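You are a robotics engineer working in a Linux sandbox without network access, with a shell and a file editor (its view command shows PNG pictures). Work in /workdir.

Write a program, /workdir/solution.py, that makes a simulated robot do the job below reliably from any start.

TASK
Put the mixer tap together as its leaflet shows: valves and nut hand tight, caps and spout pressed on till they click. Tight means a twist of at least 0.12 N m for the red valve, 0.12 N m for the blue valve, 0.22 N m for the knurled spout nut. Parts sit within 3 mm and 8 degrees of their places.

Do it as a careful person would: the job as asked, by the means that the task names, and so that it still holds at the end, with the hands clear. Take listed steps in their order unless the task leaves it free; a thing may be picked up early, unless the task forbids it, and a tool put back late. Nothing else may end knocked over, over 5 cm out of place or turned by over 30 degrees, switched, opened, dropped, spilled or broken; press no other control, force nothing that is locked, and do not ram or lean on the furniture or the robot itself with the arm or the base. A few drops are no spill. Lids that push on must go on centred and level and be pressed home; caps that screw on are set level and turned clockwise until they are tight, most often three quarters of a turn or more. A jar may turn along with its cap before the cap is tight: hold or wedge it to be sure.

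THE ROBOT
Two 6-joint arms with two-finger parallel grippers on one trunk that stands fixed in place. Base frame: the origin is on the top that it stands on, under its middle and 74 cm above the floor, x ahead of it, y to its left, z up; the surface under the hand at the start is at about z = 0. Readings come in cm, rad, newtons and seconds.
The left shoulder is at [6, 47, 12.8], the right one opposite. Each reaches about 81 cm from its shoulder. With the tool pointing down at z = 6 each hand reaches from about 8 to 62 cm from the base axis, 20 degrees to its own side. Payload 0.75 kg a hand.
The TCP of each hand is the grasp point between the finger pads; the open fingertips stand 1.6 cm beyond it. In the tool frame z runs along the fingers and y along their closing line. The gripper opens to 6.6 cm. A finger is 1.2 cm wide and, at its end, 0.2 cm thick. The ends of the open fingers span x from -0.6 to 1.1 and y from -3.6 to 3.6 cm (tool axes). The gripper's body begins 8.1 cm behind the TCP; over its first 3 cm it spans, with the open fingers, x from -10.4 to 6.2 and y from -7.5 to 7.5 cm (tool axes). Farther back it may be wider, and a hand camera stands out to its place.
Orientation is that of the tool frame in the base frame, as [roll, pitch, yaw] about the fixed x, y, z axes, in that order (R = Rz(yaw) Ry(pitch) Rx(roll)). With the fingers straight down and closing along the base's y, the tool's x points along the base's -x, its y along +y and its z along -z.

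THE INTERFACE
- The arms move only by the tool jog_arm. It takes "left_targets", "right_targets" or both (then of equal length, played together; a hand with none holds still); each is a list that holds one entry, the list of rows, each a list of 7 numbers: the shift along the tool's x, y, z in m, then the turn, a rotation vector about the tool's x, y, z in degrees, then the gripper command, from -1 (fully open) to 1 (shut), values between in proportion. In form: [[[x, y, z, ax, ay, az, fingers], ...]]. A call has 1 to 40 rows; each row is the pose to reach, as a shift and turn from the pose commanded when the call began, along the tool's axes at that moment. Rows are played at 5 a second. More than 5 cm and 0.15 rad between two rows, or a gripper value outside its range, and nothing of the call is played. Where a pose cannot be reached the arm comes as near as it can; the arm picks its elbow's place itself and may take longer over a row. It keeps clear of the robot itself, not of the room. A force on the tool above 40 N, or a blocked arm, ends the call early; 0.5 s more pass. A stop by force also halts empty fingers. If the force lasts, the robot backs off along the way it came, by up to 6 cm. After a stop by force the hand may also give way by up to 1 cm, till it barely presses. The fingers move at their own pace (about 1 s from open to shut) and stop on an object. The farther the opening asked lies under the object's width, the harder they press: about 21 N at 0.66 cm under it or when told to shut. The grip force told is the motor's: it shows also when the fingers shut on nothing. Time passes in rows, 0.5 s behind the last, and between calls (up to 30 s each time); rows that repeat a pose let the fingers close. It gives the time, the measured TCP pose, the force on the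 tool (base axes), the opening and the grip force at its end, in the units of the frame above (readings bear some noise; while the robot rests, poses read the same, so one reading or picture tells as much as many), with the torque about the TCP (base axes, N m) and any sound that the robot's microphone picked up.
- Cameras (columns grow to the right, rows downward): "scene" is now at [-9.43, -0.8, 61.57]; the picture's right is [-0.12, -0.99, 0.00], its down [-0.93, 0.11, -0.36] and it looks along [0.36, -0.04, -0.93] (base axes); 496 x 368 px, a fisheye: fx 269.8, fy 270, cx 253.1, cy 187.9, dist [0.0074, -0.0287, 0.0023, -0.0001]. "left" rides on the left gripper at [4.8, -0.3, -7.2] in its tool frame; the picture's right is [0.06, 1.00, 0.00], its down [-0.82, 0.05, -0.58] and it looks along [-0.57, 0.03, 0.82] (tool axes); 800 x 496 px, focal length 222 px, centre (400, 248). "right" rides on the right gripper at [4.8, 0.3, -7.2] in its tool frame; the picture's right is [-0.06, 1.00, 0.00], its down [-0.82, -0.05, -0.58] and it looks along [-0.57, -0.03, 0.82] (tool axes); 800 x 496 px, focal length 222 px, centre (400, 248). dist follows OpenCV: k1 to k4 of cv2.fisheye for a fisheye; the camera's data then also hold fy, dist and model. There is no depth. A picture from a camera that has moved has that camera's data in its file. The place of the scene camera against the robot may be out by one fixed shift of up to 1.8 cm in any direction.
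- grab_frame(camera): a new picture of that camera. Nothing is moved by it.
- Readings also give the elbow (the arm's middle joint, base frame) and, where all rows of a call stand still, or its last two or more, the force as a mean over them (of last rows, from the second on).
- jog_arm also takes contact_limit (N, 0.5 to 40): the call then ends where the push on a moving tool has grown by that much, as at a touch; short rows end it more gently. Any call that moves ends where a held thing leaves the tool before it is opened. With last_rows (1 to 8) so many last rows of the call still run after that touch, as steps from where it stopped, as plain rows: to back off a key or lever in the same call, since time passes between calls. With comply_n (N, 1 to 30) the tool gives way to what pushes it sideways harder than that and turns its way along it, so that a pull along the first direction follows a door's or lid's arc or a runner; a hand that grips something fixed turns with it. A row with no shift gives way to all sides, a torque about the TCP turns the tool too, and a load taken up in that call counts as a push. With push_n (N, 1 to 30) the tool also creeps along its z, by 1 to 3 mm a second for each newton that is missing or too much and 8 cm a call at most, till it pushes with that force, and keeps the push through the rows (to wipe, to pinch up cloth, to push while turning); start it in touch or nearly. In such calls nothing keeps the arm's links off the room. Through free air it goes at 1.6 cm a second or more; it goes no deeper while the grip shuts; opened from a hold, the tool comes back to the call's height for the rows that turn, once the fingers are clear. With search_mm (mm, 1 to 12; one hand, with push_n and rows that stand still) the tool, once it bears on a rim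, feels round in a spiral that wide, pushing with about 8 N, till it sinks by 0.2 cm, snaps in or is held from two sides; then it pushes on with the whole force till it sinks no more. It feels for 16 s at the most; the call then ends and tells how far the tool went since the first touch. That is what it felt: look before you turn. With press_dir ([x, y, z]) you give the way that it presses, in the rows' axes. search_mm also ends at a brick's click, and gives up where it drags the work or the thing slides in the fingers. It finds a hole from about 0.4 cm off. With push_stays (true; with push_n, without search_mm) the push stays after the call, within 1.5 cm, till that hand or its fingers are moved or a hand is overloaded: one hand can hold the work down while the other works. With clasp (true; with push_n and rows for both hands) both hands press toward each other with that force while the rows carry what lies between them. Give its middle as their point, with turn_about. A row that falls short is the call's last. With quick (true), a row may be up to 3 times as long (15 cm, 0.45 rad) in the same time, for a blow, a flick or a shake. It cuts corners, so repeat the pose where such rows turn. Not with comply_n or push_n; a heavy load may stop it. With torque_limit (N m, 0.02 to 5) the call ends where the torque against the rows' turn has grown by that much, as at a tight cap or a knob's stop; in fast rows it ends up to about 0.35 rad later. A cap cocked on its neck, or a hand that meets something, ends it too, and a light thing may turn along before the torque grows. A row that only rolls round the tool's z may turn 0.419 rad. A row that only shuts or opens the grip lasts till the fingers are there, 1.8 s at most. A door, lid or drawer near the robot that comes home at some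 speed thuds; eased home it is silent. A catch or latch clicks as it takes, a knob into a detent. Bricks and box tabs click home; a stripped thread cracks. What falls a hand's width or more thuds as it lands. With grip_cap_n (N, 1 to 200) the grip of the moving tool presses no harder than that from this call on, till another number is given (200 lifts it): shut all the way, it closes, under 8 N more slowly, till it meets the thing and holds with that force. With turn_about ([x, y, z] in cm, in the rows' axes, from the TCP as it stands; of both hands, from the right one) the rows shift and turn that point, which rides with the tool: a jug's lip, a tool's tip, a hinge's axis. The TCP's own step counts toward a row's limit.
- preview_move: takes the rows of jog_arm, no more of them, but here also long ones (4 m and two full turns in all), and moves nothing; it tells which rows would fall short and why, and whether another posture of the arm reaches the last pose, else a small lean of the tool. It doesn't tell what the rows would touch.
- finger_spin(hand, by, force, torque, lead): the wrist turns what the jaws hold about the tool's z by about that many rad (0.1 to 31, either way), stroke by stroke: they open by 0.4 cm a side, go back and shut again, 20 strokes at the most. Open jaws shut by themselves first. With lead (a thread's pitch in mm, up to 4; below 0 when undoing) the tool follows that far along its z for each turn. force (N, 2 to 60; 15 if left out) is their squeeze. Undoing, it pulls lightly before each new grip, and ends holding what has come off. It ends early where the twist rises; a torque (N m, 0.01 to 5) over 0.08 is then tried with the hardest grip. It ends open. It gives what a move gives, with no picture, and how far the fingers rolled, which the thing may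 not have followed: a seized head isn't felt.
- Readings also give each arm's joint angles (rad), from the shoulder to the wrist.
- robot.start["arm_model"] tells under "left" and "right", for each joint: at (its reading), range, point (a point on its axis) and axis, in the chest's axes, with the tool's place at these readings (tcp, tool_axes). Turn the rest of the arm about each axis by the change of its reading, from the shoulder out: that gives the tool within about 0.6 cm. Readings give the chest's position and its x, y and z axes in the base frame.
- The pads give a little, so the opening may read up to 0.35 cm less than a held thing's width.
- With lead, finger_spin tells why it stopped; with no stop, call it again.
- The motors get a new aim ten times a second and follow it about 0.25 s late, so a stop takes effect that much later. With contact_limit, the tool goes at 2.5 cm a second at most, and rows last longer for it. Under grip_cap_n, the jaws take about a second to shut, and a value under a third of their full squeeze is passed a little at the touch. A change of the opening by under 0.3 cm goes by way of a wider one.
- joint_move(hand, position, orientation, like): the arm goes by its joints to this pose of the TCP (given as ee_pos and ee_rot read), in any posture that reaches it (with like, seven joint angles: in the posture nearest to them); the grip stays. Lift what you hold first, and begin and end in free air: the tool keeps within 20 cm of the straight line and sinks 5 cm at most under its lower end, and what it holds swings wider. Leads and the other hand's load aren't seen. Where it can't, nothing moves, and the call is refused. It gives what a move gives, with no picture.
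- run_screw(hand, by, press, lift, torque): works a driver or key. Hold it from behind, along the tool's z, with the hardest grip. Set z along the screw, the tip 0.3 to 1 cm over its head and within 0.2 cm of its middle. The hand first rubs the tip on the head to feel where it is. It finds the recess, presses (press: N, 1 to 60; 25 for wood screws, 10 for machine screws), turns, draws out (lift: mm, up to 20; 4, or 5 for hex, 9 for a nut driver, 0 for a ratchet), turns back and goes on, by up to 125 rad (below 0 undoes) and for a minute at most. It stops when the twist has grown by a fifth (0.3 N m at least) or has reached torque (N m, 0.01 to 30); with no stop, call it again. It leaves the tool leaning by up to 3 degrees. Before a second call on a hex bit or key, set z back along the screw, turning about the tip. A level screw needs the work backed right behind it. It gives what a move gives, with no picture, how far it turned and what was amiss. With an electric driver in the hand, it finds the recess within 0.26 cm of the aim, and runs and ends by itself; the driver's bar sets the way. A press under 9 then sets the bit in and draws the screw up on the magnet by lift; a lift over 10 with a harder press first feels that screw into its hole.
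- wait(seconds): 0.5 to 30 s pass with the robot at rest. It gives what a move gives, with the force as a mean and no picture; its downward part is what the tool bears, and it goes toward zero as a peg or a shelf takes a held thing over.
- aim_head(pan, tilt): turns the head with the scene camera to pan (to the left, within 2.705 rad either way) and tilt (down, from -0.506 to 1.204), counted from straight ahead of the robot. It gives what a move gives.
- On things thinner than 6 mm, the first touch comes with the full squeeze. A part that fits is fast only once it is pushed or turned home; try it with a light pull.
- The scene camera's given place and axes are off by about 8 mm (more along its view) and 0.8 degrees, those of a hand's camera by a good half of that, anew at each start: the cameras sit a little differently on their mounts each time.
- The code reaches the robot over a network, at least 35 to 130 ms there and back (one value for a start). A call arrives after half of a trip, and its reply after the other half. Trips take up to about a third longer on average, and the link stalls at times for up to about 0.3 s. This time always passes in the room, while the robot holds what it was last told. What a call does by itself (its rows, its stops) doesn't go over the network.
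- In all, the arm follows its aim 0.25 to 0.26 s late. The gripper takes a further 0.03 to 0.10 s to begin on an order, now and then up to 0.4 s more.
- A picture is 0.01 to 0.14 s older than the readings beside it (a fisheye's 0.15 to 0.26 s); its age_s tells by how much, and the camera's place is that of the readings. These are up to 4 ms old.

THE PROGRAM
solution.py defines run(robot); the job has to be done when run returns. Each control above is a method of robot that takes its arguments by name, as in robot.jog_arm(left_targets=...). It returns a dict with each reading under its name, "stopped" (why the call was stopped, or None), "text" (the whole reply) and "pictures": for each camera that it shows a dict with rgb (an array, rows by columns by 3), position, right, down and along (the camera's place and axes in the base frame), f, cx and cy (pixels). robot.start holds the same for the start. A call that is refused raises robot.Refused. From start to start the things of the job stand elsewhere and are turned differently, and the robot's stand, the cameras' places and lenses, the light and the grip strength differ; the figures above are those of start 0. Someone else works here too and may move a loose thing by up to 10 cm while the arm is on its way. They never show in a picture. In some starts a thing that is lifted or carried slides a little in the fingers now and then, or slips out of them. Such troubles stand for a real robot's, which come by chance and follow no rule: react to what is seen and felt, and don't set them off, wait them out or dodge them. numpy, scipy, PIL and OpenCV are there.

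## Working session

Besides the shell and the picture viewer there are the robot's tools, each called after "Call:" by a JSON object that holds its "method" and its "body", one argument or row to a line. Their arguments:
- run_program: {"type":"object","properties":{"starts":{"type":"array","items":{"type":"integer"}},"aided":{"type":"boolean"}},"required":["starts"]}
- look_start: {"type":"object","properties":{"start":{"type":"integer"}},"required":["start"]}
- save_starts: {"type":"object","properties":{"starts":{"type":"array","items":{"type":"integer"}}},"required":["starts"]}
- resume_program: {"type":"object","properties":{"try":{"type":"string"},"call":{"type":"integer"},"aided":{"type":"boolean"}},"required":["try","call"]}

Start 0 reads:
time: 0.0
left_ee_pos: [28.87, 3.02, 23.62]
left_ee_rot: [3.129, -0.007, 3.14]
left_contact_force: [0.3, -1.6, -0.3]
left_wrist_torque: [0.01, 0.03, 0.01]
left_width: 6.6
left_grasp_force: 0.1
left_joint angles: [1.091, 0.565, 0.0, 0.712, 0.0, 1.878, 1.089]
left_elbow: [15.69, 28.61, 34.73]
right_ee_pos: [33.19, -25.56, 28.36]
right_ee_rot: [-3.133, -0.009, -3.14]
right_contact_force: [0.2, -0.8, 0.7]
right_wrist_torque: [-0.01, 0.03, 0.01]
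right_width: 6.59
right_grasp_force: 0.1
right_joint angles: [0.668, -0.019, 0.0, 1.41, -0.002, 1.765, 0.667]
right_elbow: [10.28, -43.43, 42.72]
chest position: [0.01, 0.02, 12.79]
chest axes: [[1.0, 0.0, 0.0], [0.0, 1.0, 0.0], [0.0, 0.0, 1.0]]
head pan, tilt: [-0.12, 1.201]
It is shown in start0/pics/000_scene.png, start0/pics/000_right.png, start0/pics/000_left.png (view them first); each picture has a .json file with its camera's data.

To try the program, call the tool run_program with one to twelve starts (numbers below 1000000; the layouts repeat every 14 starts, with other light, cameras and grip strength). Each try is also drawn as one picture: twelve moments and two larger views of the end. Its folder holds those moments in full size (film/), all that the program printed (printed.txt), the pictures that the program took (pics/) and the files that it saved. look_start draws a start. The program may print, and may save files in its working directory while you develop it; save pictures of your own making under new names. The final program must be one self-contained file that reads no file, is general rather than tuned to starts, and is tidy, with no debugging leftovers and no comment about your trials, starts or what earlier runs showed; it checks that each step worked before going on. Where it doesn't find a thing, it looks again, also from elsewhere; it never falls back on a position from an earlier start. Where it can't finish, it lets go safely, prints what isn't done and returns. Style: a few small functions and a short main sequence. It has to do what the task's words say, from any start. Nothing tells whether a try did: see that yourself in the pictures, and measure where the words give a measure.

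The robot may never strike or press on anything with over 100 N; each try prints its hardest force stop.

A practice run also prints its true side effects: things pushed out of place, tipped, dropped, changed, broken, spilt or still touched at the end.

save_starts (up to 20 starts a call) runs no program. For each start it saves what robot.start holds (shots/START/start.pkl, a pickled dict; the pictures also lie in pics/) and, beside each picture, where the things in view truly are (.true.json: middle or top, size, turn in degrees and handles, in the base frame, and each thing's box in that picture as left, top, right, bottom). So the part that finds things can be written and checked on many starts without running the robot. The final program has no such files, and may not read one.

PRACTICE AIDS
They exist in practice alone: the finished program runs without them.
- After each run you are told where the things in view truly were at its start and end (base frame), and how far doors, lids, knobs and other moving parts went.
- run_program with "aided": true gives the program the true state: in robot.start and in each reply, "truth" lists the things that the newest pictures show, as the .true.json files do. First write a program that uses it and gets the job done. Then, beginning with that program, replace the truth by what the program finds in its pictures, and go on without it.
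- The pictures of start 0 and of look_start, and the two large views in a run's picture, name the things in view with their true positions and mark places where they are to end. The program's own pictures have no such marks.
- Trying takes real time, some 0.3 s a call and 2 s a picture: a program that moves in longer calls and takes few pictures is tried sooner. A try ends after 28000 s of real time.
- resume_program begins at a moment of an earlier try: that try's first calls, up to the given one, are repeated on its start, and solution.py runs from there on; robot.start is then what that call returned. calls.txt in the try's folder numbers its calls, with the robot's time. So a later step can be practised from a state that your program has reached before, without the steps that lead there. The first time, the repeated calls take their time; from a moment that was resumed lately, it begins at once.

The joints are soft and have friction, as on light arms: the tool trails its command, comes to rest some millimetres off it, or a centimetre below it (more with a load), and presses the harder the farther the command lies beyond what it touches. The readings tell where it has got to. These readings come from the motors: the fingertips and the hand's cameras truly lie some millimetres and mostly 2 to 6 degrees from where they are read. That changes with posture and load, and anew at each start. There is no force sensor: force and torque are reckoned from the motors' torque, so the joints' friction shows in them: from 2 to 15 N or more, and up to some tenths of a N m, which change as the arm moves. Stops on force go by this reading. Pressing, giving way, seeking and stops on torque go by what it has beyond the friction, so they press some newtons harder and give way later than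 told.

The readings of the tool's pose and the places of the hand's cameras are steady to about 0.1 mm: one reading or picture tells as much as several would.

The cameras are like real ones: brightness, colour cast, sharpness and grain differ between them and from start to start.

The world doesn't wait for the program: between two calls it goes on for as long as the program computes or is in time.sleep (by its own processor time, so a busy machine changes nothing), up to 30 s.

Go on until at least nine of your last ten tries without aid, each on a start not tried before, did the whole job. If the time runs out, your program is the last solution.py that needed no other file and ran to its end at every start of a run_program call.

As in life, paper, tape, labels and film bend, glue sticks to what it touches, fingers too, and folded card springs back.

```bash
cd /workdir; ls -laR . | head -50; cat start0/pics/*.json; nproc; free -g; python3 -c "import cv2, scipy, numpy; print(cv2.__version__, scipy.__version__, numpy.__version__)"; pip list 2>/dev/null
```

```text
.:
total 16
drwxr-xr-x  4 agent agent 4096 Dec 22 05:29 .
drwxr-xr-x 22 root  root  4096 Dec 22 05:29 ..
drwxr-xr-x  2 agent agent 4096 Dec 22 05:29 pics
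drwxr-xr-x  3 agent agent 4096 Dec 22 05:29 start0

./pics:
total 8
drwxr-xr-x 2 agent agent 4096 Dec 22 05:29 .
drwxr-xr-x 4 agent agent 4096 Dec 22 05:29 ..

./start0:
total 12
drwxr-xr-x 3 agent agent 4096 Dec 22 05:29 .
drwxr-xr-x 4 agent agent 4096 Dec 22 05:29 ..
drwxr-xr-x 2 agent agent 4096 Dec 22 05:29 pics

./start0/pics:
total 1248
drwxr-xr-x 2 agent agent   4096 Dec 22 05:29 .
drwxr-xr-x 3 agent agent   4096 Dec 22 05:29 ..
-rw-r--r-- 1 agent agent    194 Jan  1  1970 000_left.json
-rw-r--r-- 1 agent agent 485053 Jan  1  1970 000_left.png
-rw-r--r-- 1 agent agent    197 Jan  1  1970 000_right.json
-rw-r--r-- 1 agent agent 479264 Jan  1  1970 000_right.png
-rw-r--r-- 1 agent agent    269 Jan  1  1970 000_scene.json
-rw-r--r-- 1 agent agent 283108 Jan  1  1970 000_scene.png
{"position": [24.18, 2.66, 30.83], "right": [-0.0564, 0.9983, 0.0111], "down": [0.8196, 0.0399, 0.5715], "along": [0.5702, 0.0414, -0.8205], "f": 221.5, "cx": 400.0, "cy": 248.0, "age_s": 0.023}{"position": [28.49, -25.23, 35.52], "right": [0.0598, 0.9982, -0.0097], "down": [0.8208, -0.0436, 0.5696], "along": [0.5681, -0.042, -0.8219], "f": 221.5, "cx": 400.0, "cy": 248.0, "age_s": 0.044}{"position": [-9.43, -0.8, 61.57], "right": [-0.12, -0.9928, 0.0], "down": [-0.9253, 0.1119, -0.3624], "along": [0.3597, -0.0435, -0.932], "f": 269.8, "cx": 253.1, "cy": 187.9, "fy": 270.0, "dist": [0.0074, -0.0287, 0.0023, -0.0001], "model": "fisheye", "age_s": 0.194}2
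               total        used        free      shared  buff/cache   available
Mem:               3           0           3           0           0           3
Swap:              0           0           0
4.12.0 1.16.1 2.3.5
```

View /workdir/start0/pics/000_scene.png

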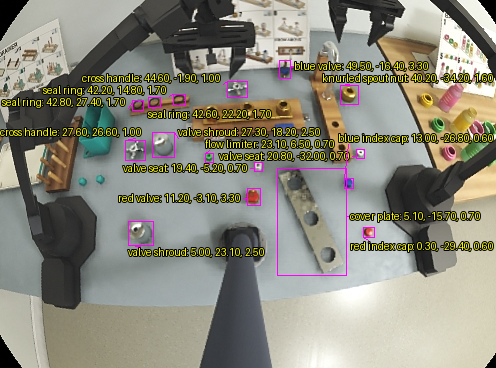

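View /workdir/start0/pics/000_right.png

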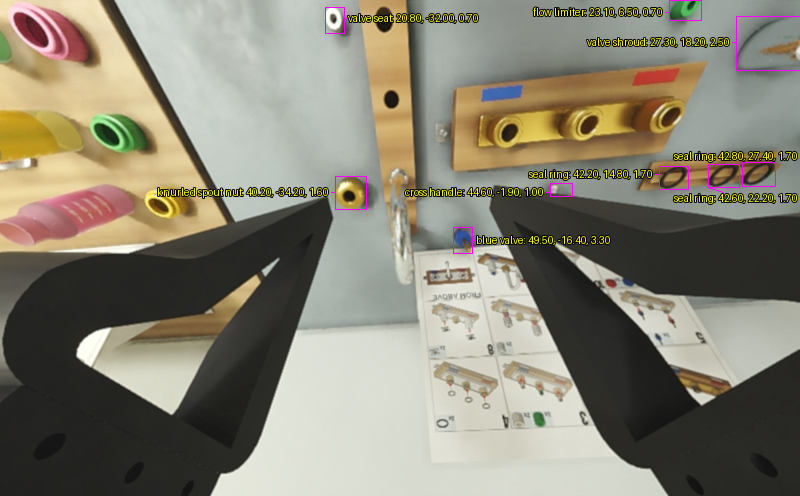

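View /workdir/start0/pics/000_left.png

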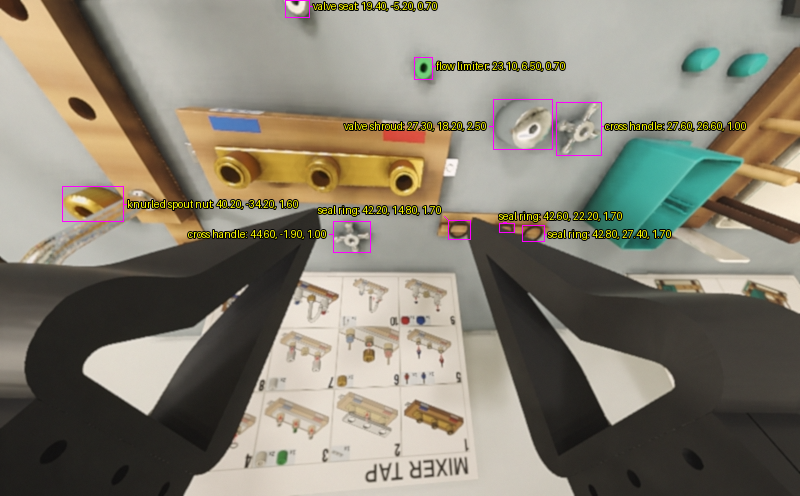

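Call:
{"method": "save_starts", "body": {
  "starts": [0,1,2,3,4,5,6,7,8,9,10,11,12,13]
}}

```text
shots/0: start.pkl, pics/000_scene.true.json, pics/000_right.true.json, pics/000_left.true.json
shots/1: start.pkl, pics/000_scene.true.json, pics/000_right.true.json, pics/000_left.true.json
shots/2: start.pkl, pics/000_scene.true.json, pics/000_right.true.json, pics/000_left.true.json
shots/3: start.pkl, pics/000_scene.true.json, pics/000_right.true.json, pics/000_left.true.json
shots/4: start.pkl, pics/000_scene.true.json, pics/000_right.true.json, pics/000_left.true.json
shots/5: start.pkl, pics/000_scene.true.json, pics/000_right.true.json, pics/000_left.true.json
shots/6: start.pkl, pics/000_scene.true.json, pics/000_right.true.json, pics/000_left.true.json
shots/7: start.pkl, pics/000_scene.true.json, pics/000_right.true.json, pics/000_left.true.json
shots/8: start.pkl, pics/000_scene.true.json, pics/000_right.true.json, pics/000_left.true.json
shots/9: start.pkl, pics/000_scene.true.json, pics/000_right.true.json, pics/000_left.true.json
shots/10: start.pkl, pics/000_scene.true.json, pics/000_right.true.json, pics/000_left.true.json
shots/11: start.pkl, pics/000_scene.true.json, pics/000_right.true.json, pics/000_left.true.json
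shots/12: start.pkl, pics/000_scene.true.json, pics/000_right.true.json, pics/000_left.true.json
shots/13: start.pkl, pics/000_scene.true.json, pics/000_right.true.json, pics/000_left.true.json
```

Call:
{"method": "look_start", "body": {
  "start": 1
}}

```text
time: 0.0
left_ee_pos: [34.58, 7.7, 23.61]
left_ee_rot: [3.129, -0.007, 3.141]
left_contact_force: [-0.1, 0.0, -0.7]
left_wrist_torque: [-0.01, -0.01, 0.03]
left_width: 6.59
left_grasp_force: 0.2
left_joint angles: [0.942, 0.51, 0.0, 0.808, 0.0, 1.838, 0.941]
left_elbow: [17.63, 31.25, 35.89]
right_ee_pos: [31.87, -15.49, 23.77]
right_ee_rot: [-3.137, -0.009, -3.138]
right_contact_force: [-0.5, -0.3, -0.4]
right_wrist_torque: [0.02, 0.02, 0.02]
right_width: 6.54
right_grasp_force: 0.0
right_joint angles: [0.881, 0.175, 0.0, 1.316, 0.003, 1.662, 0.88]
right_elbow: [13.05, -38.47, 41.57]
chest position: [0.01, -0.02, 12.81]
chest axes: [[1.0, 0.0004, 0.0], [-0.0004, 1.0, 0.0], [0.0, 0.0, 1.0]]
head pan, tilt: [-0.105, 1.145]
pictures: runs/002_start1/pics/000_scene.png, runs/002_start1/pics/000_right.png, runs/002_start1/pics/000_left.png
```

```bash
cd /workdir; ls -R shots/0 runs; cat shots/0/pics/000_scene.true.json; echo; python3 -c "
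import pickle
s=pickle.load(open('shots/0/start.pkl','rb'))
for k,v in s.items():
    if k=='pictures':
        for c,p in v.items(): print(c,{a:(b if a!='rgb' else b.shape) for a,b in p.items()})
    else: print(k,repr(v))
"
```

```text
runs:
002_start1

runs/002_start1:
pics

runs/002_start1/pics:
000_left.json
000_left.png
000_right.json
000_right.png
000_scene.json
000_scene.png

shots/0:
pics
start.pkl

shots/0/pics:
000_left.json
000_left.png
000_left.true.json
000_right.json
000_right.png
000_right.true.json
000_scene.json
000_scene.png
000_scene.true.json
{"time_s": 0.0, "things": [{"name": "cover plate", "centre": [5.1, -15.7, 0.7], "size": [24.6, 5.2, 1.3], "yaw": -164.0, "tilt": 0, "foot_top_z": [0.0, 1.3], "box": [277, 168, 346, 275]}, {"name": "valve seat", "centre": [20.8, -32.0, 0.7], "size": [1.7, 1.7, 1.4], "yaw": -116.0, "tilt": 0, "foot_top_z": [0.0, 1.4], "box": [356, 149, 364, 158]}, {"name": "seal ring", "centre": [42.8, 27.4, 1.7], "size": [3.4, 3.4, 0.4], "yaw": -94.0, "tilt": 0, "foot_top_z": [1.5, 1.9], "box": [132, 100, 143, 110]}, {"name": "valve seat", "centre": [19.4, -5.2, 0.7], "size": [1.7, 1.7, 1.4], "yaw": -65.0, "tilt": 0, "foot_top_z": [0.0, 1.4], "box": [254, 162, 262, 171]}, {"name": "seal ring", "centre": [42.6, 22.2, 1.7], "size": [3.4, 3.4, 0.4], "yaw": -95.0, "tilt": 0, "foot_top_z": [1.5, 1.9], "box": [148, 97, 160, 107]}, {"name": "flow limiter", "centre": [23.1, 6.5, 0.7], "size": [1.7, 1.7, 1.4], "yaw": 135.0, "tilt": 0, "foot_top_z": [0.0, 1.4], "box": [205, 153, 213, 162]}, {"name": "seal ring", "centre": [42.2, 14.8, 1.7], "size": [3.4, 3.4, 0.4], "yaw": -90.0, "tilt": 0, "foot_top_z": [1.5, 1.9], "box": [173, 94, 185, 105]}, {"name": "valve shroud", "centre": [5.0, 23.1, 2.5], "size": [4.4, 4.4, 5.0], "yaw": -180.0, "tilt":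 0, "foot_top_z": [0.0, 5.0], "box": [128, 221, 153, 245]}, {"name": "cross handle", "centre": [27.6, 26.6, 1.0], "size": [5.8, 5.8, 2.0], "yaw": 172.0, "tilt": 0, "foot_top_z": [0.0, 2.0], "box": [125, 140, 145, 160]}, {"name": "valve shroud", "centre": [27.3, 18.2, 2.5], "size": [4.4, 4.4, 5.0], "yaw": -65.0, "tilt": 0, "foot_top_z": [0.0, 5.0], "box": [152, 132, 174, 157]}, {"name": "cross handle", "centre": [44.6, -1.9, 1.0], "size": [5.8, 5.8, 2.0], "yaw": 100.0, "tilt": 0, "foot_top_z": [0.0, 2.0], "box": [227, 81, 247, 97]}, {"name": "red valve", "centre": [11.2, -3.1, 3.3], "size": [3.1, 3.1, 6.6], "yaw": -10.0, "tilt": 0, "foot_top_z": [0.0, 6.6], "box": [247, 188, 260, 205]}, {"name": "red index cap", "centre": [0.3, -29.4, 0.6], "size": [2.2, 2.2, 1.2], "yaw": -83.0, "tilt": 0, "foot_top_z": [0.0, 1.3], "box": [363, 227, 374, 237]}, {"name": "blue valve", "centre": [49.5, -16.4, 3.3], "size": [3.1, 3.1, 6.6], "yaw": 79.0, "tilt": 0, "foot_top_z": [0.0, 6.6], "box": [279, 60, 290, 78]}, {"name": "blue index cap", "centre": [13.0, -26.8, 0.6], "size": [2.2, 2.2, 1.2], "yaw": -113.0, "tilt": 0, "foot_top_z": [0.0, 1.3], "box": [344, 178, 353, 188]}, {"name": "knurled spout nut", "centre": [40.2, -34.2, 1.6], "size": [4.4, 4.4, 3.2], "yaw": -13.0, "tilt": 0, "foot_top_z": [0.0, 3.2], "box": [340, 85, 358, 104]}]}
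stopped None
text 'time: 0.0\nleft_ee_pos: [28.87, 3.02, 23.62]\nleft_ee_rot: [3.129, -0.007, 3.14]\nleft_contact_force: [0.3, -1.6, -0.3]\nleft_wrist_torque: [0.01, 0.03, 0.01]\nleft_width: 6.6\nleft_grasp_force: 0.1\nleft_joint angles: [1.091, 0.565, 0.0, 0.712, 0.0, 1.878, 1.089]\nleft_elbow: [15.69, 28.61, 34.73]\nright_ee_pos: [33.19, -25.56, 28.36]\nright_ee_rot: [-3.133, -0.009, -3.14]\nright_contact_force: [0.2, -0.8, 0.7]\nright_wrist_torque: [-0.01, 0.03, 0.01]\nright_width: 6.59\nright_grasp_force: 0.1\nright_joint angles: [0.668, -0.019, 0.0, 1.41, -0.002, 1.765, 0.667]\nright_elbow: [10.28, -43.43, 42.72]\nchest position: [0.01, 0.02, 12.79]\nchest axes: [[1.0, 0.0, 0.0], [0.0, 1.0, 0.0], [0.0, 0.0, 1.0]]\nhead pan, tilt: [-0.12, 1.201]'
time 0.0
left_ee_pos [28.87, 3.02, 23.62]
left_ee_rot [3.129, -0.007, 3.14]
left_contact_force [0.3, -1.6, -0.3]
left_wrist_torque [0.01, 0.03, 0.01]
left_width 6.6
left_grasp_force 0.1
left_joint angles [1.091, 0.565, 0.0, 0.712, 0.0, 1.878, 1.089]
left_elbow [15.69, 28.61, 34.73]
right_ee_pos [33.19, -25.56, 28.36]
right_ee_rot [-3.133, -0.009, -3.14]
right_contact_force [0.2, -0.8, 0.7]
right_wrist_torque [-0.01, 0.03, 0.01]
right_width 6.59
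right_grasp_force 0.1
right_joint angles [0.668, -0.019, 0.0, 1.41, -0.002, 1.765, 0.667]
right_elbow [10.28, -43.43, 42.72]
chest position [0.01, 0.02, 12.79]
chest axes [[1.0, 0.0, 0.0], [0.0, 1.0, 0.0], [0.0, 0.0, 1.0]]
head pan, tilt [-0.12, 1.201]
scene {'position': array([-9.43, -0.8 , 61.57]), 'right': array([-0.12  , -0.9928,  0.    ]), 'down': array([-0.9253,  0.1119, -0.3624]), 'along': array([ 0.3597, -0.0435, -0.932 ]), 'f': 269.8, 'cx': 253.1, 'cy': 187.9, 'fy': 270.0, 'dist': array([ 0.0074, -0.0287,  0.0023, -0.0001]), 'model': 'fisheye', 'age_s': 0.194, 'rgb': (368, 496, 3)}
right {'position': array([ 28.49, -25.23,  35.52]), 'right': array([ 0.0598,  0.9982, -0.0097]), 'down': array([ 0.8208, -0.0436,  0.5696]), 'along': array([ 0.5681, -0.042 , -0.8219]), 'f': 221.5, 'cx': 400.0, 'cy': 248.0, 'age_s': 0.044, 'rgb': (496, 800, 3)}
left {'position': array([24.18,  2.66, 30.83]), 'right': array([-0.0564,  0.9983,  0.0111]), 'down': array([0.8196, 0.0399, 0.5715]), 'along': array([ 0.5702,  0.0414, -0.8205]), 'f': 221.5, 'cx': 400.0, 'cy': 248.0, 'age_s': 0.023, 'rgb': (496, 800, 3)}
arm_model {'left': {'at': [1.09135, 0.56601, 0.0, 0.71192, 0.00087, 1.87745, 1.08926], 'range': [[-3.05433, 3.05433], [-1.81514, 1.22173], [0.0, 0.0], [0.03491, 3.10669], [-3.05433, 3.05433], [-1.8326, 2.19911], [-3.05433, 3.05433]], 'point': [[6.0, 47.0, -4.8], [6.0, 47.0, 0.0], [6.0, 47.0, 0.0], [15.74, 28.27, 22.13], [24.57, 11.28, 27.91], [28.99, 2.78, 30.8], [28.92, 2.91, 20.32]], 'axis': [[0.0, 0.0, -1.0], [0.8872, 0.4613, 0.0], [0.0, 0.0, 0.0], [0.8872, 0.4613, 0.0], [-0.4417, 0.8494, -0.2888], [0.8873, 0.4611, -0.0008], [0.007, -0.0118, 0.9999]], 'slides': [False, False, False, False, False, False, False], 'tcp': [28.86, 3.02, 10.82], 'tool_axes': [[-1.0, 0.0015, 0.0063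], [0.0016, 0.9999, 0.0118], [-0.0062, 0.0118, -0.9999]]}, 'right': {'at': [0.66864, -0.01972, 0.0, 1.40935, -0.00105, 1.76435, 0.66619], 'range': [[-3.05433, 3.05433], [-1.81514, 1.22173], [0.0, 0.0], [0.03491, 3.10669], [-3.05433, 3.05433], [-1.8326, 2.19911], [-3.05433, 3.05433]], 'point': [[6.0, -47.0, -4.8], [6.0, -47.0, 0.0], [6.0, -47.0, 0.0], [10.21, -43.68, 30.12], [25.64, -31.48, 33.72], [33.36, -25.38, 35.52], [33.26, -25.47, 25.05]], 'axis': [[0.0, 0.0, 1.0], [-0.6199, 0.7847, 0.0], [0.0, 0.0, 0.0], [-0.6199, 0.7847, 0.0], [0.7718, 0.6098, 0.1802], [-0.6198, 0.7848, -0.001], [-0.0091, -0.0085, -0.9999]], 'slides': [False, False, False, False, False, False, False], 'tcp': [33.19, -25.55, 15.55], 'tool_axes': [[-1.0, -0.0014, 0.0083], [-0.0015, 1.0, -0.0085], [-0.0083, -0.0085, -0.9999]]}}
```

```bash
cd /workdir; mkdir -p dev tmp; cat > dev/mont.py <<'E'
import pickle, numpy as np, cv2
ims=[]
for i in range(14):
    s=pickle.load(open(f'shots/{i}/start.pkl','rb'))
    im=s['pictures']['scene']['rgb'][:,:,::-1].copy()
    cv2.putText(im,str(i),(5,20),0,0.7,(0,0,255),2)
    ims.append(im)
def grid(ims,c):
    while len(ims)%c: ims=ims+[np.zeros_like(ims[0])]
    return np.vstack([np.hstack(ims[i:i+c]) for i in range(0,len(ims),c)])
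cv2.imwrite('tmp/m0.png',grid(ims[:6],3))
cv2.imwrite('tmp/m1.png',grid(ims[6:],4))
s=pickle.load(open(f'shots/0/start.pkl','rb'))
cv2.imwrite('tmp/s0.png',cv2.resize(s['pictures']['scene']['rgb'][:,:,::-1],None,fx=3,fy=3,interpolation=cv2.INTER_CUBIC))
E
python3 dev/mont.py; python3 - <<'E'
import json
for i in range(14):
    T={}
    for c in ['scene','left','right']:
        for t in json.load(open(f'/workdir/shots/{i}/pics/000_{c}.true.json'))['things']:
            T[(t['name'],tuple(t['centre']))]=t
    print(i, '; '.join(f"{k[0]} {k[1][0]},{k[1][1]}"+(f" y{t['yaw']}" if 'plate' in k[0] else '') for k,t in sorted(T.items())))
E
```

```text
0 blue index cap 13.0,-26.8; blue valve 49.5,-16.4; cover plate 5.1,-15.7 y-164.0; cross handle 27.6,26.6; cross handle 44.6,-1.9; flow limiter 23.1,6.5; knurled spout nut 40.2,-34.2; red index cap 0.3,-29.4; red valve 11.2,-3.1; seal ring 42.2,14.8; seal ring 42.6,22.2; seal ring 42.8,27.4; valve seat 19.4,-5.2; valve seat 20.8,-32.0; valve shroud 5.0,23.1; valve shroud 27.3,18.2
1 blue index cap 47.5,-13.4; blue valve 49.2,-1.7; cover plate 16.2,-14.2 y162.0; cross handle 16.7,24.6; cross handle 26.2,9.3; flow limiter 47.3,3.0; knurled spout nut 40.1,-40.9; red index cap 29.0,-35.8; red valve 11.7,-12.1; seal ring 47.2,14.8; seal ring 47.2,21.0; seal ring 47.2,27.2; valve seat 53.2,6.8; valve seat 62.4,30.4; valve shroud 25.4,21.1; valve shroud 38.5,19.0
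2 blue index cap 18.3,-46.0; blue valve 43.6,-19.0; cover plate 7.4,-13.3 y6.0; cross handle 21.2,15.9; cross handle 31.6,15.9; flow limiter 17.1,3.4; knurled spout nut 4.0,-29.9; red index cap 15.4,-22.1; red valve 21.4,-44.6; seal ring 42.2,9.8; seal ring 42.2,14.9; seal ring 42.2,22.2; valve seat 42.6,-12.9; valve seat 44.8,-23.9; valve shroud 13.0,12.2; valve shroud 24.3,-5.8
3 blue index cap 49.4,-11.5; blue valve 17.5,-28.9; cover plate 20.0,-12.6 y65.0; cross handle 18.6,28.1; cross handle 30.1,23.7; knurled spout nut 36.9,-35.6; mixer tap leaflet 67.1,-3.9; red index cap 28.7,-44.7; red valve 23.6,-20.9; seal ring 46.9,27.7; seal ring 47.4,16.8; swan neck spout 47.9,-26.5; valve seat 51.3,-0.5; valve seat 53.4,15.3; valve shroud 21.5,5.0; valve shroud 28.5,12.5
4 blue index cap 14.9,-35.9; blue valve 33.9,-36.4; cover plate 24.7,1.0 y-78.0; cross handle 21.0,19.7; cross handle 33.5,27.2; flow limiter 41.7,23.7; knurled spout nut 12.1,-11.8; red index cap 54.3,-34.8; red valve 44.6,-41.2; seal ring 46.8,15.8; seal ring 46.9,21.5; seal ring 47.4,27.2; valve seat 33.3,-20.4; valve seat 47.1,-16.9; valve shroud 15.3,-2.8; valve shroud 33.2,18.7
5 blue index cap 22.7,-17.0; blue valve 45.7,0.3; cover plate 19.2,0.8 y-50.0; cross handle 17.1,17.9; cross handle 36.1,27.6; flow limiter 61.2,26.3; knurled spout nut 33.9,-35.7; red index cap 26.4,-42.8; red valve 19.8,-5.8; seal ring 47.1,15.3; seal ring 47.2,20.3; seal ring 47.2,27.2; valve seat 49.1,2.8; valve seat 52.7,16.5; valve shroud 27.4,20.9; valve shroud 35.2,15.5
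6 blue index cap 30.8,-33.0; blue valve 41.7,-4.6; cover plate 9.9,-3.9 y-88.0; cross handle 13.3,22.4; cross handle 19.9,7.4; flow limiter 42.9,2.8; knurled spout nut 42.9,-13.3; red index cap 13.0,-32.5; red valve 22.5,-36.4; seal ring 42.1,21.4; seal ring 42.2,14.8; seal ring 42.2,27.2; valve seat 46.6,-19.9; valve seat 49.6,1.5; valve shroud 18.3,-5.7; valve shroud 24.5,23.4
7 blue index cap 7.4,-31.8; blue valve 18.5,-27.3; cover plate 14.9,-14.1 y120.0; cross handle 19.5,3.1; cross handle 50.1,28.3; flow limiter 49.1,-4.9; knurled spout nut 48.5,-41.8; red index cap 30.0,-37.9; red valve 12.5,-31.3; seal ring 41.8,10.0; seal ring 42.2,16.0; swan neck spout 42.9,-31.5; valve seat 42.5,-24.4; valve seat 42.9,-6.7; valve shroud 9.0,6.2; valve shroud 33.7,22.9
8 blue index cap 47.6,-15.0; blue valve 28.3,-31.1; cover plate 14.6,-5.4 y104.0; cross handle 22.4,13.4; cross handle 55.1,22.4; flow limiter 45.3,-20.9; knurled spout nut 33.3,-47.4; red index cap 40.7,-36.6; red valve 15.7,-29.7; seal ring 47.2,21.0; seal ring 47.3,14.3; seal ring 47.3,27.6; valve seat 25.3,4.6; valve seat 52.8,13.2; valve shroud 50.2,4.4; valve shroud 62.4,23.1
9 blue index cap 22.8,-39.5; blue valve 36.9,-44.1; cover plate 22.8,-12.5 y95.0; cross handle 10.8,22.8; cross handle 24.2,9.0; flow limiter 48.6,-3.9; knurled spout nut 6.1,-15.9; red index cap 1.9,-24.3; red valve 40.4,-38.6; seal ring 42.0,16.8; seal ring 42.2,9.8; seal ring 42.2,22.2; valve seat 43.7,-0.7; valve seat 47.7,-13.1; valve shroud 11.6,-6.4; valve shroud 23.5,20.1
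10 blue index cap 52.2,-22.3; blue valve 26.7,-7.6; cover plate 27.4,-19.2 y-91.0; cross handle 17.1,-13.7; cross handle 27.6,17.9; knurled spout nut 42.6,-51.7; peg tip 25.2,26.5; red index cap 18.9,-29.7; red valve 24.9,-47.5; seal ring 46.6,4.2; seal ring 46.8,16.2; seal ring 46.9,10.9; swan neck spout 47.9,-36.5; valve seat 54.2,9.1; valve shroud 24.8,1.2; valve shroud 34.8,2.9
11 blue index cap 11.2,-5.7; blue valve 44.8,-11.0; cover plate 25.4,-4.9 y-91.0; cross handle 11.4,6.6; cross handle 52.7,2.8; flow limiter 57.2,19.5; knurled spout nut 22.9,-32.7; red index cap 32.0,-42.7; red valve 37.6,-41.2; seal ring 47.0,21.5; seal ring 47.1,14.6; seal ring 47.2,27.2; swan neck spout 47.9,-26.5; valve seat 31.8,2.9; valve shroud 23.1,25.1; valve shroud 32.5,20.9
12 blue index cap 25.2,-45.3; blue valve 41.2,-36.4; cover plate 25.6,-5.2 y-93.0; cross handle 20.7,25.3; cross handle 36.0,22.2; flow limiter 49.2,-18.9; knurled spout nut 11.9,-12.1; red index cap 33.2,-39.1; red valve 18.2,1.8; seal ring 46.8,14.5; seal ring 46.8,27.8; seal ring 47.1,20.3; valve seat 46.3,1.6; valve seat 50.3,-6.1; valve shroud 13.2,8.3; valve shroud 26.3,16.5
13 blue index cap 16.3,-36.1; blue valve 36.1,-36.6; cover plate 14.5,-6.0 y66.0; cross handle 16.9,12.3; cross handle 20.7,22.9; flow limiter 39.8,17.2; knurled spout nut 9.1,-30.8; red index cap 18.5,-20.9; red valve 21.3,-29.2; seal ring 46.9,26.6; seal ring 47.2,19.7; seal ring 47.3,14.2; valve seat 30.4,-14.5; valve seat 50.5,6.3; valve shroud 27.9,2.1; valve shroud 31.6,21.2
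```

View /workdir/tmp/s0.png

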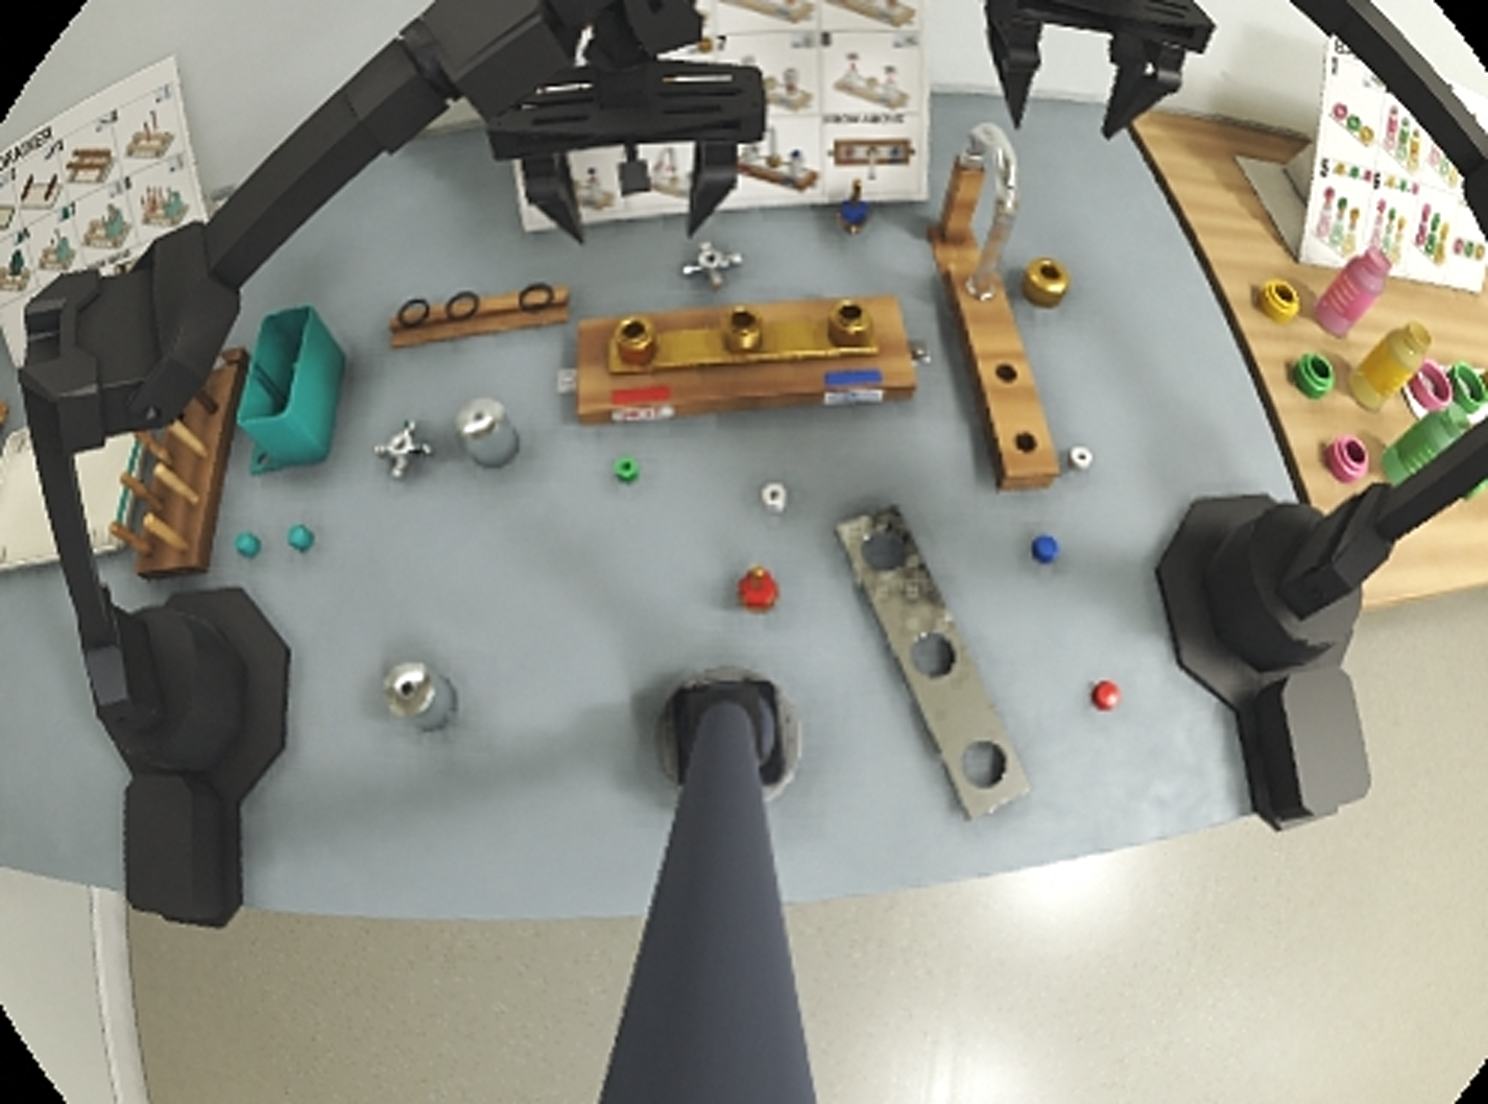

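View /workdir/tmp/m0.png

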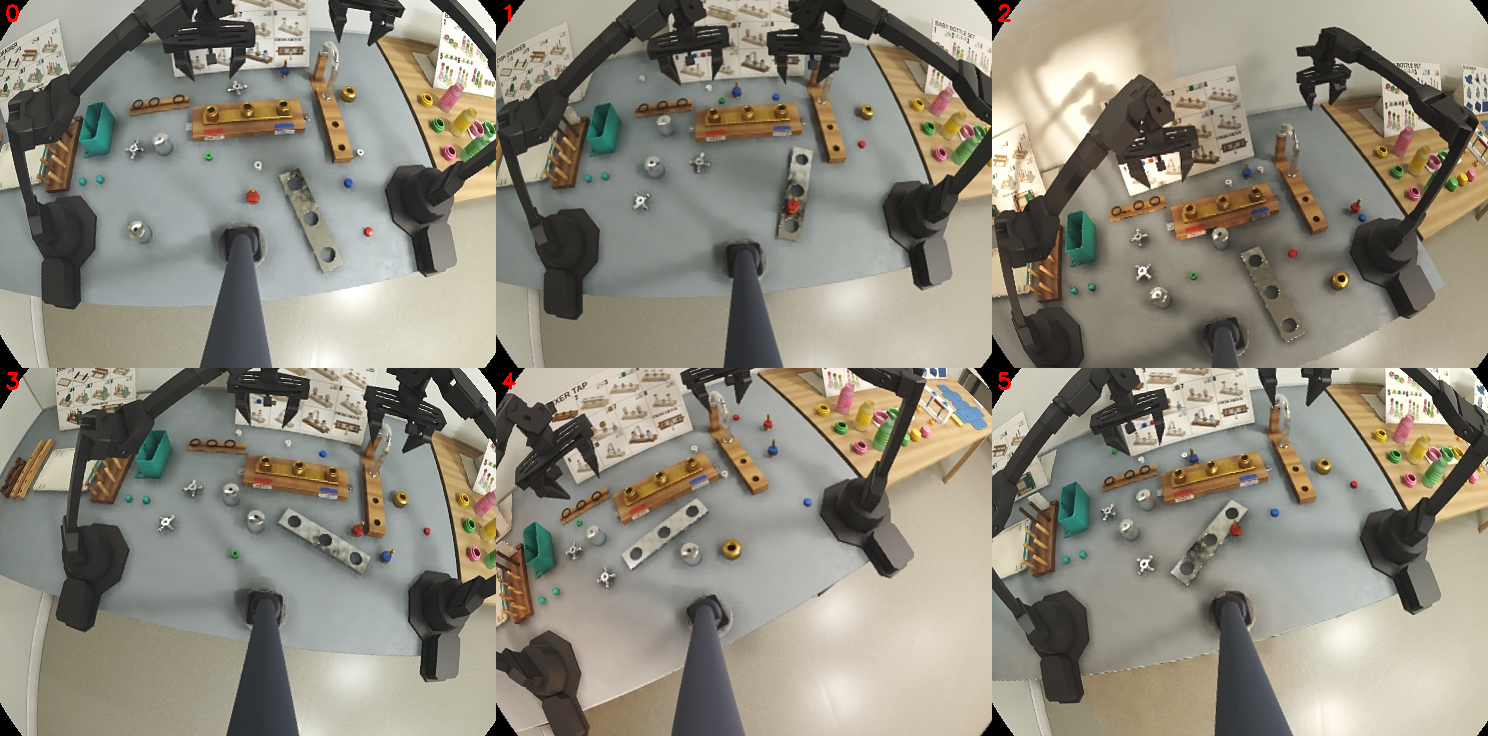

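View /workdir/tmp/m1.png

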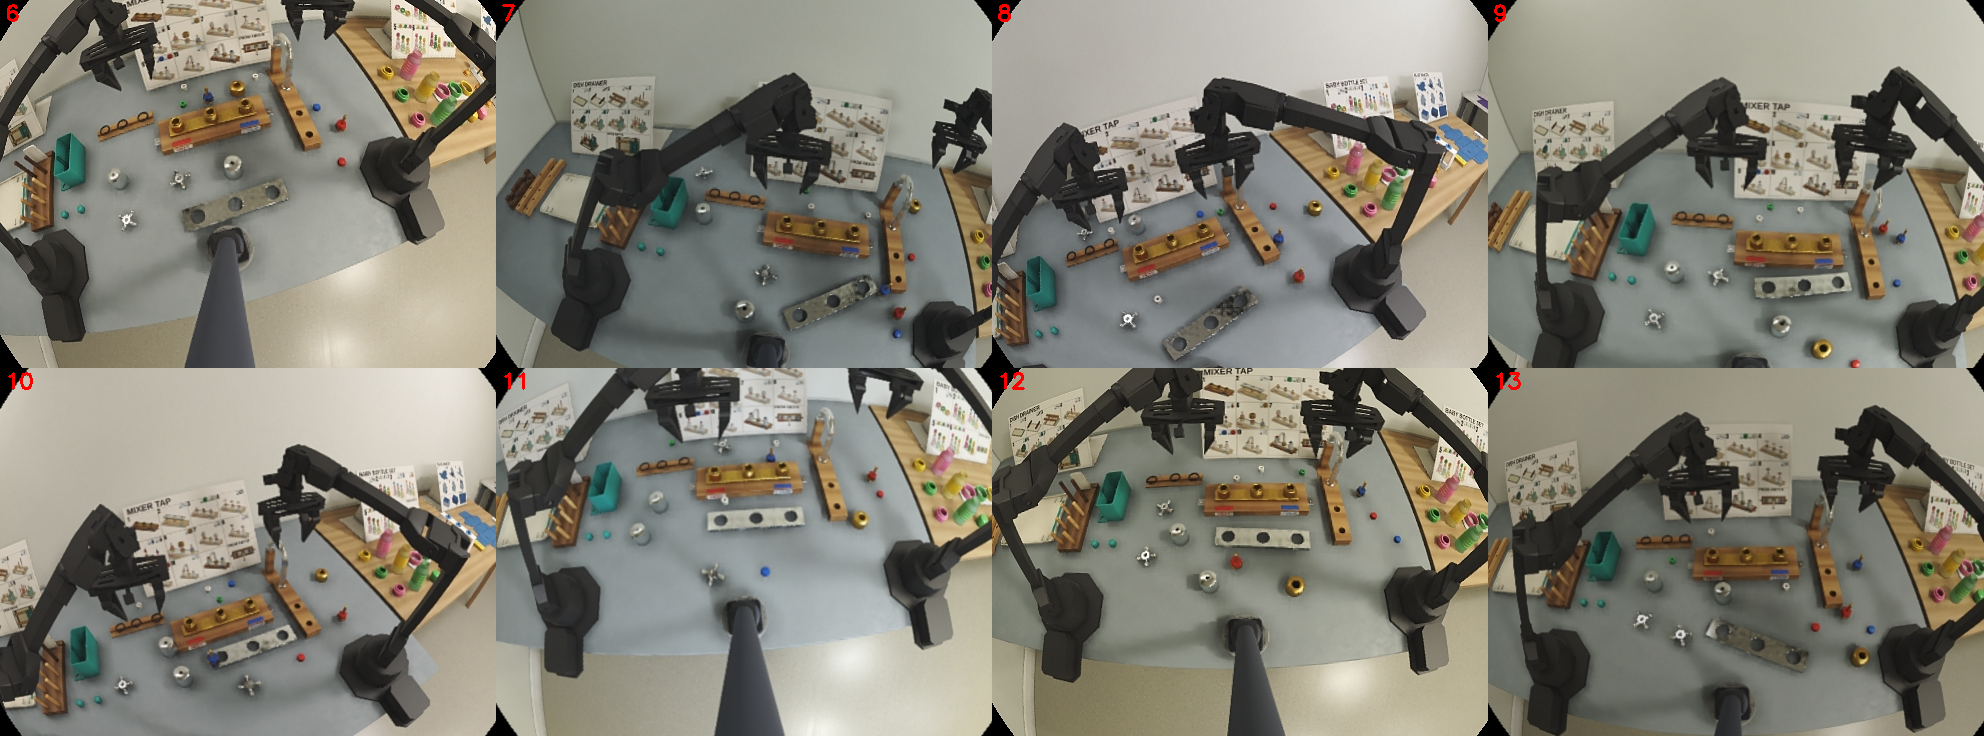

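```bash
cd /workdir; python3 - <<'E'
import json
for i in range(14):
    T={}
    for c in ['scene','left','right']:
        for t in json.load(open(f'/workdir/shots/{i}/pics/000_{c}.true.json'))['things']:
            T[(t['name'],tuple(t['centre']))]=t
    for k,t in sorted(T.items()):
        if (t['foot_top_z'][0]>0.05 and 'ring' not in k[0]) or t['tilt'] or 'leaf' in k[0]: print(i,t)
E
cat > solution.py <<'E'
import numpy as np, pickle
from scipy.spatial.transform import Rotation as Rot
def Rof(r): return Rot.from_euler('xyz', r).as_matrix()
def run(robot):
    s=robot.start
    print([k for k in s.keys()])
    print(s.get('truth'))
    import os; print(os.getcwd(), os.listdir('.'), os.path.exists('/workdir/dev'))
    st={'r':s}
    def go(hand,p,R,g=-1):
        r=st['r']; p0=np.array(r[hand+'_ee_pos']); R0=Rof(r[hand+'_ee_rot'])
        d=R0.T@(np.array(p)-p0)/100; rv=Rot.from_matrix(R0.T@R).as_rotvec()
        n=int(max(np.linalg.norm(d)/0.03,np.linalg.norm(rv)/0.1))+1
        rows=[list(d*(i+1)/n)+list(np.degrees(rv)*(i+1)/n)+[g] for i in range(n)]
        r=robot.jog_arm(**{hand+'_targets':[rows]}); st['r']=r
        print(r['text'], list(r.keys()), list(r['pictures'].keys()))
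        return r
    D=np.diag([-1.,1,-1])
    go('right',[33,-35,30],D)
    # tilt so that the camera looks forward
    R=Rot.from_euler('y',-35,degrees=True).as_matrix()@D
    for p in ([50,3,22],[55,10,16],[55,-3,16],[55,10,24],[55,-3,24]):
        go('left',p,R)
        r=robot.grab_frame(camera='left'); print(r['text'])
E
```

```text
1 {'name': 'red valve', 'centre': [11.7, -12.1, 4.6], 'size': [3.1, 3.1, 6.6], 'yaw': -139.0, 'tilt': 0, 'foot_top_z': [1.3, 7.9]}
3 {'name': 'mixer tap leaflet', 'centre': [67.1, -3.9, 13.3], 'size': [42.0, 19.3, 26.5], 'yaw': -92.0, 'tilt': 0, 'foot_top_z': [0.0, 26.5], 'box': [379, 268, 627, 459]}
3 {'name': 'swan neck spout', 'centre': [47.9, -26.5, 9.1], 'size': [2.7, 12.1, 17.1], 'yaw': 90.0, 'tilt': 0, 'foot_top_z': [0.6, 17.7], 'box': [345, 211, 375, 318]}
7 {'name': 'swan neck spout', 'centre': [42.9, -31.5, 9.1], 'size': [2.7, 12.1, 17.1], 'yaw': 90.0, 'tilt': 0, 'foot_top_z': [0.6, 17.7], 'box': [436, 83, 490, 222]}
10 {'name': 'blue valve', 'centre': [26.7, -7.6, 4.6], 'size': [3.1, 3.1, 6.6], 'yaw': -17.0, 'tilt': 0, 'foot_top_z': [1.3, 7.9], 'box': [609, 12, 680, 54]}
10 {'name': 'swan neck spout', 'centre': [47.9, -36.5, 9.1], 'size': [2.7, 12.1, 17.1], 'yaw': 90.0, 'tilt': 0, 'foot_top_z': [0.6, 17.7], 'box': [365, 191, 392, 302]}
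11 {'name': 'swan neck spout', 'centre': [47.9, -26.5, 9.1], 'size': [2.7, 12.1, 17.1], 'yaw': 90.0, 'tilt': 0, 'foot_top_z': [0.6, 17.7], 'box': [409, 213, 435, 311]}
```

Call:
{"method": "run_program", "body": {
  "starts": [0],
  "aided": true
}}

```text
start 0: the program ran to its end; ended at 10 s after 11 calls; force stops 0; side effects: none; picture: runs/003_start0/film.png
truly, at the start (base frame, cm): cover plate middle [5.1, -15.7, 0.7], turned -164.0 degrees; valve seat middle [20.8, -32.0, 0.7], turned -116.0 degrees; seal ring middle [42.8, 27.4, 1.7], turned -94.0 degrees; valve seat middle [19.4, -5.2, 0.7], turned -65.0 degrees; seal ring middle [42.6, 22.2, 1.7], turned -95.0 degrees; flow limiter middle [23.1, 6.5, 0.7], turned 135.0 degrees; seal ring middle [42.2, 14.8, 1.7], turned -90.0 degrees; valve shroud middle [5.0, 23.1, 2.5], turned -180.0 degrees; cross handle middle [27.6, 26.6, 1.0], turned 172.0 degrees; valve shroud middle [27.3, 18.2, 2.5], turned -65.0 degrees; cross handle middle [44.6, -1.9, 1.0], turned 100.0 degrees; red valve middle [11.2, -3.1, 3.3], turned -10.0 degrees; red index cap middle [0.3, -29.4, 0.6], turned -83.0 degrees; blue valve middle [49.5, -16.4, 3.3], turned 79.0 degrees; blue index cap middle [13.0, -26.8, 0.6], turned -113.0 degrees; knurled spout nut middle [40.2, -34.2, 1.6], turned -13.0 degrees
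truly, at the end (base frame, cm): cover plate middle [5.1, -15.7, 0.7], turned -164.0 degrees; valve seat middle [20.8, -32.0, 0.7], turned -116.0 degrees; seal ring middle [42.8, 27.4, 1.7], turned -94.0 degrees; valve seat middle [19.4, -5.2, 0.7], turned -65.0 degrees; seal ring middle [42.6, 22.2, 1.7], turned -95.0 degrees; flow limiter middle [23.1, 6.5, 0.7], turned 135.0 degrees; seal ring middle [42.2, 14.8, 1.7], turned -90.0 degrees; valve shroud middle [5.0, 23.1, 2.5], turned -180.0 degrees; cross handle middle [27.6, 26.6, 1.0], turned 172.0 degrees; valve shroud middle [27.3, 18.2, 2.5], turned -65.0 degrees; cross handle middle [44.6, -1.9, 1.0], turned 100.0 degrees; red valve middle [11.2, -3.1, 3.3], turned -10.0 degrees; red index cap middle [0.3, -29.4, 0.6], turned -83.0 degrees; blue valve middle [49.5, -16.4, 3.3], turned 79.0 degrees; blue index cap middle [13.0, -26.8, 0.6], turned -113.0 degrees; knurled spout nut middle [40.2, -34.2, 1.6], turned -13.0 degrees
ft_width: 6.6
left_grasp_force: 0.0
left_joint angles: [0.782, 0.737, 0.0, 0.585, -0.422, 1.4, 0.761]
left_elbow: [23.45, 29.62, 31.04]
right_ee_pos: [33.27, -34.92, 29.7]
right_ee_rot: [-3.138, -0.01, -3.141]
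right_contact_force: [4.2, 1.6, 3.1]
right_wrist_torque: [-0.07, 0.13, -0.02]
right_width: 6.59
right_grasp_force: 0.1
right_joint angles: [0.415, -0.173, 0.0, 1.532, 0.002, 1.792, 0.415]
right_elbow: [6.6, -46.81, 43.23]
left joints allow a turn about the tool's z of: [3.665, -2.269]
chest position: [0.01, 0.02, 12.79]
chest axes: [[1.0, 0.0, 0.0], [0.0, 1.0, 0.0], [0.0, 0.0, 1.0]]
head pan, tilt: [-0.12, 1.201] ['stopped', 'text', 'time', 'left_ee_pos', 'left_ee_rot', 'left_contact_force', 'left_wrist_torque', 'left_width', 'left_grasp_force', 'left_joint angles', 'left_elbow', 'right_ee_pos', 'right_ee_rot', 'right_contact_force', 'right_wrist_torque', 'right_width', 'right_grasp_force', 'right_joint angles', 'right_elbow', "left joints allow a turn about the tool's z of", 'chest position', 'chest axes', 'head pan, tilt', 'truth', 'pictures'] []
taken
time: 9.4
left_ee_pos: [54.76, 8.19, 24.42]
left_ee_rot: [-3.134, 0.615, -3.138]
left_contact_force: [-3.3, 3.0, -0.9]
left_wrist_torque: [-0.11, -0.04, -0.08]
left_width: 6.6
left_grasp_force: 0.1
left_joint angles: [0.805, 0.871, 0.0, 0.244, -0.424, 1.569, 0.707]
left_elbow: [24.47, 27.98, 27.58]
left hand out of reach, approached as far as the arm can: row 1 (row 1: the arm is stretched; short by 0.7 cm and 0.0 rad)
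right_ee_pos: [33.26, -34.93, 29.69]
right_ee_rot: [-3.138, -0.01, -3.141]
right_contact_force: [4.4, 1.9, 2.7]
right_wrist_torque: [-0.08, 0.1, 0.02]
right_width: 6.59
right_grasp_force: 0.0
right_joint angles: [0.415, -0.175, 0.0, 1.534, 0.002, 1.792, 0.415]
right_elbow: [6.6, -46.81, 43.23]
left joints allow a turn about the tool's z of: [3.665, -2.269]
chest position: [0.01, 0.02, 12.79]
chest axes: [[1.0, 0.0, 0.0], [0.0, 1.0, 0.0], [0.0, 0.0, 1.0]]
head pan, tilt: [-0.12, 1.201] ['stopped', 'text', 'time', 'left_ee_pos', 'left_ee_rot', 'left_contact_force', 'left_wrist_torque', 'left_width', 'left_grasp_force', 'left_joint angles', 'left_elbow', 'left hand out of reach, approached as far as the arm can', 'right_ee_pos', 'right_ee_rot', 'right_contact_force', 'right_wrist_torque', 'right_width', 'right_grasp_force', 'right_joint angles', 'right_elbow', "left joints allow a turn about the tool's z of", 'chest position', 'chest axes', 'head pan, tilt', 'truth', 'pictures'] []
taken
```

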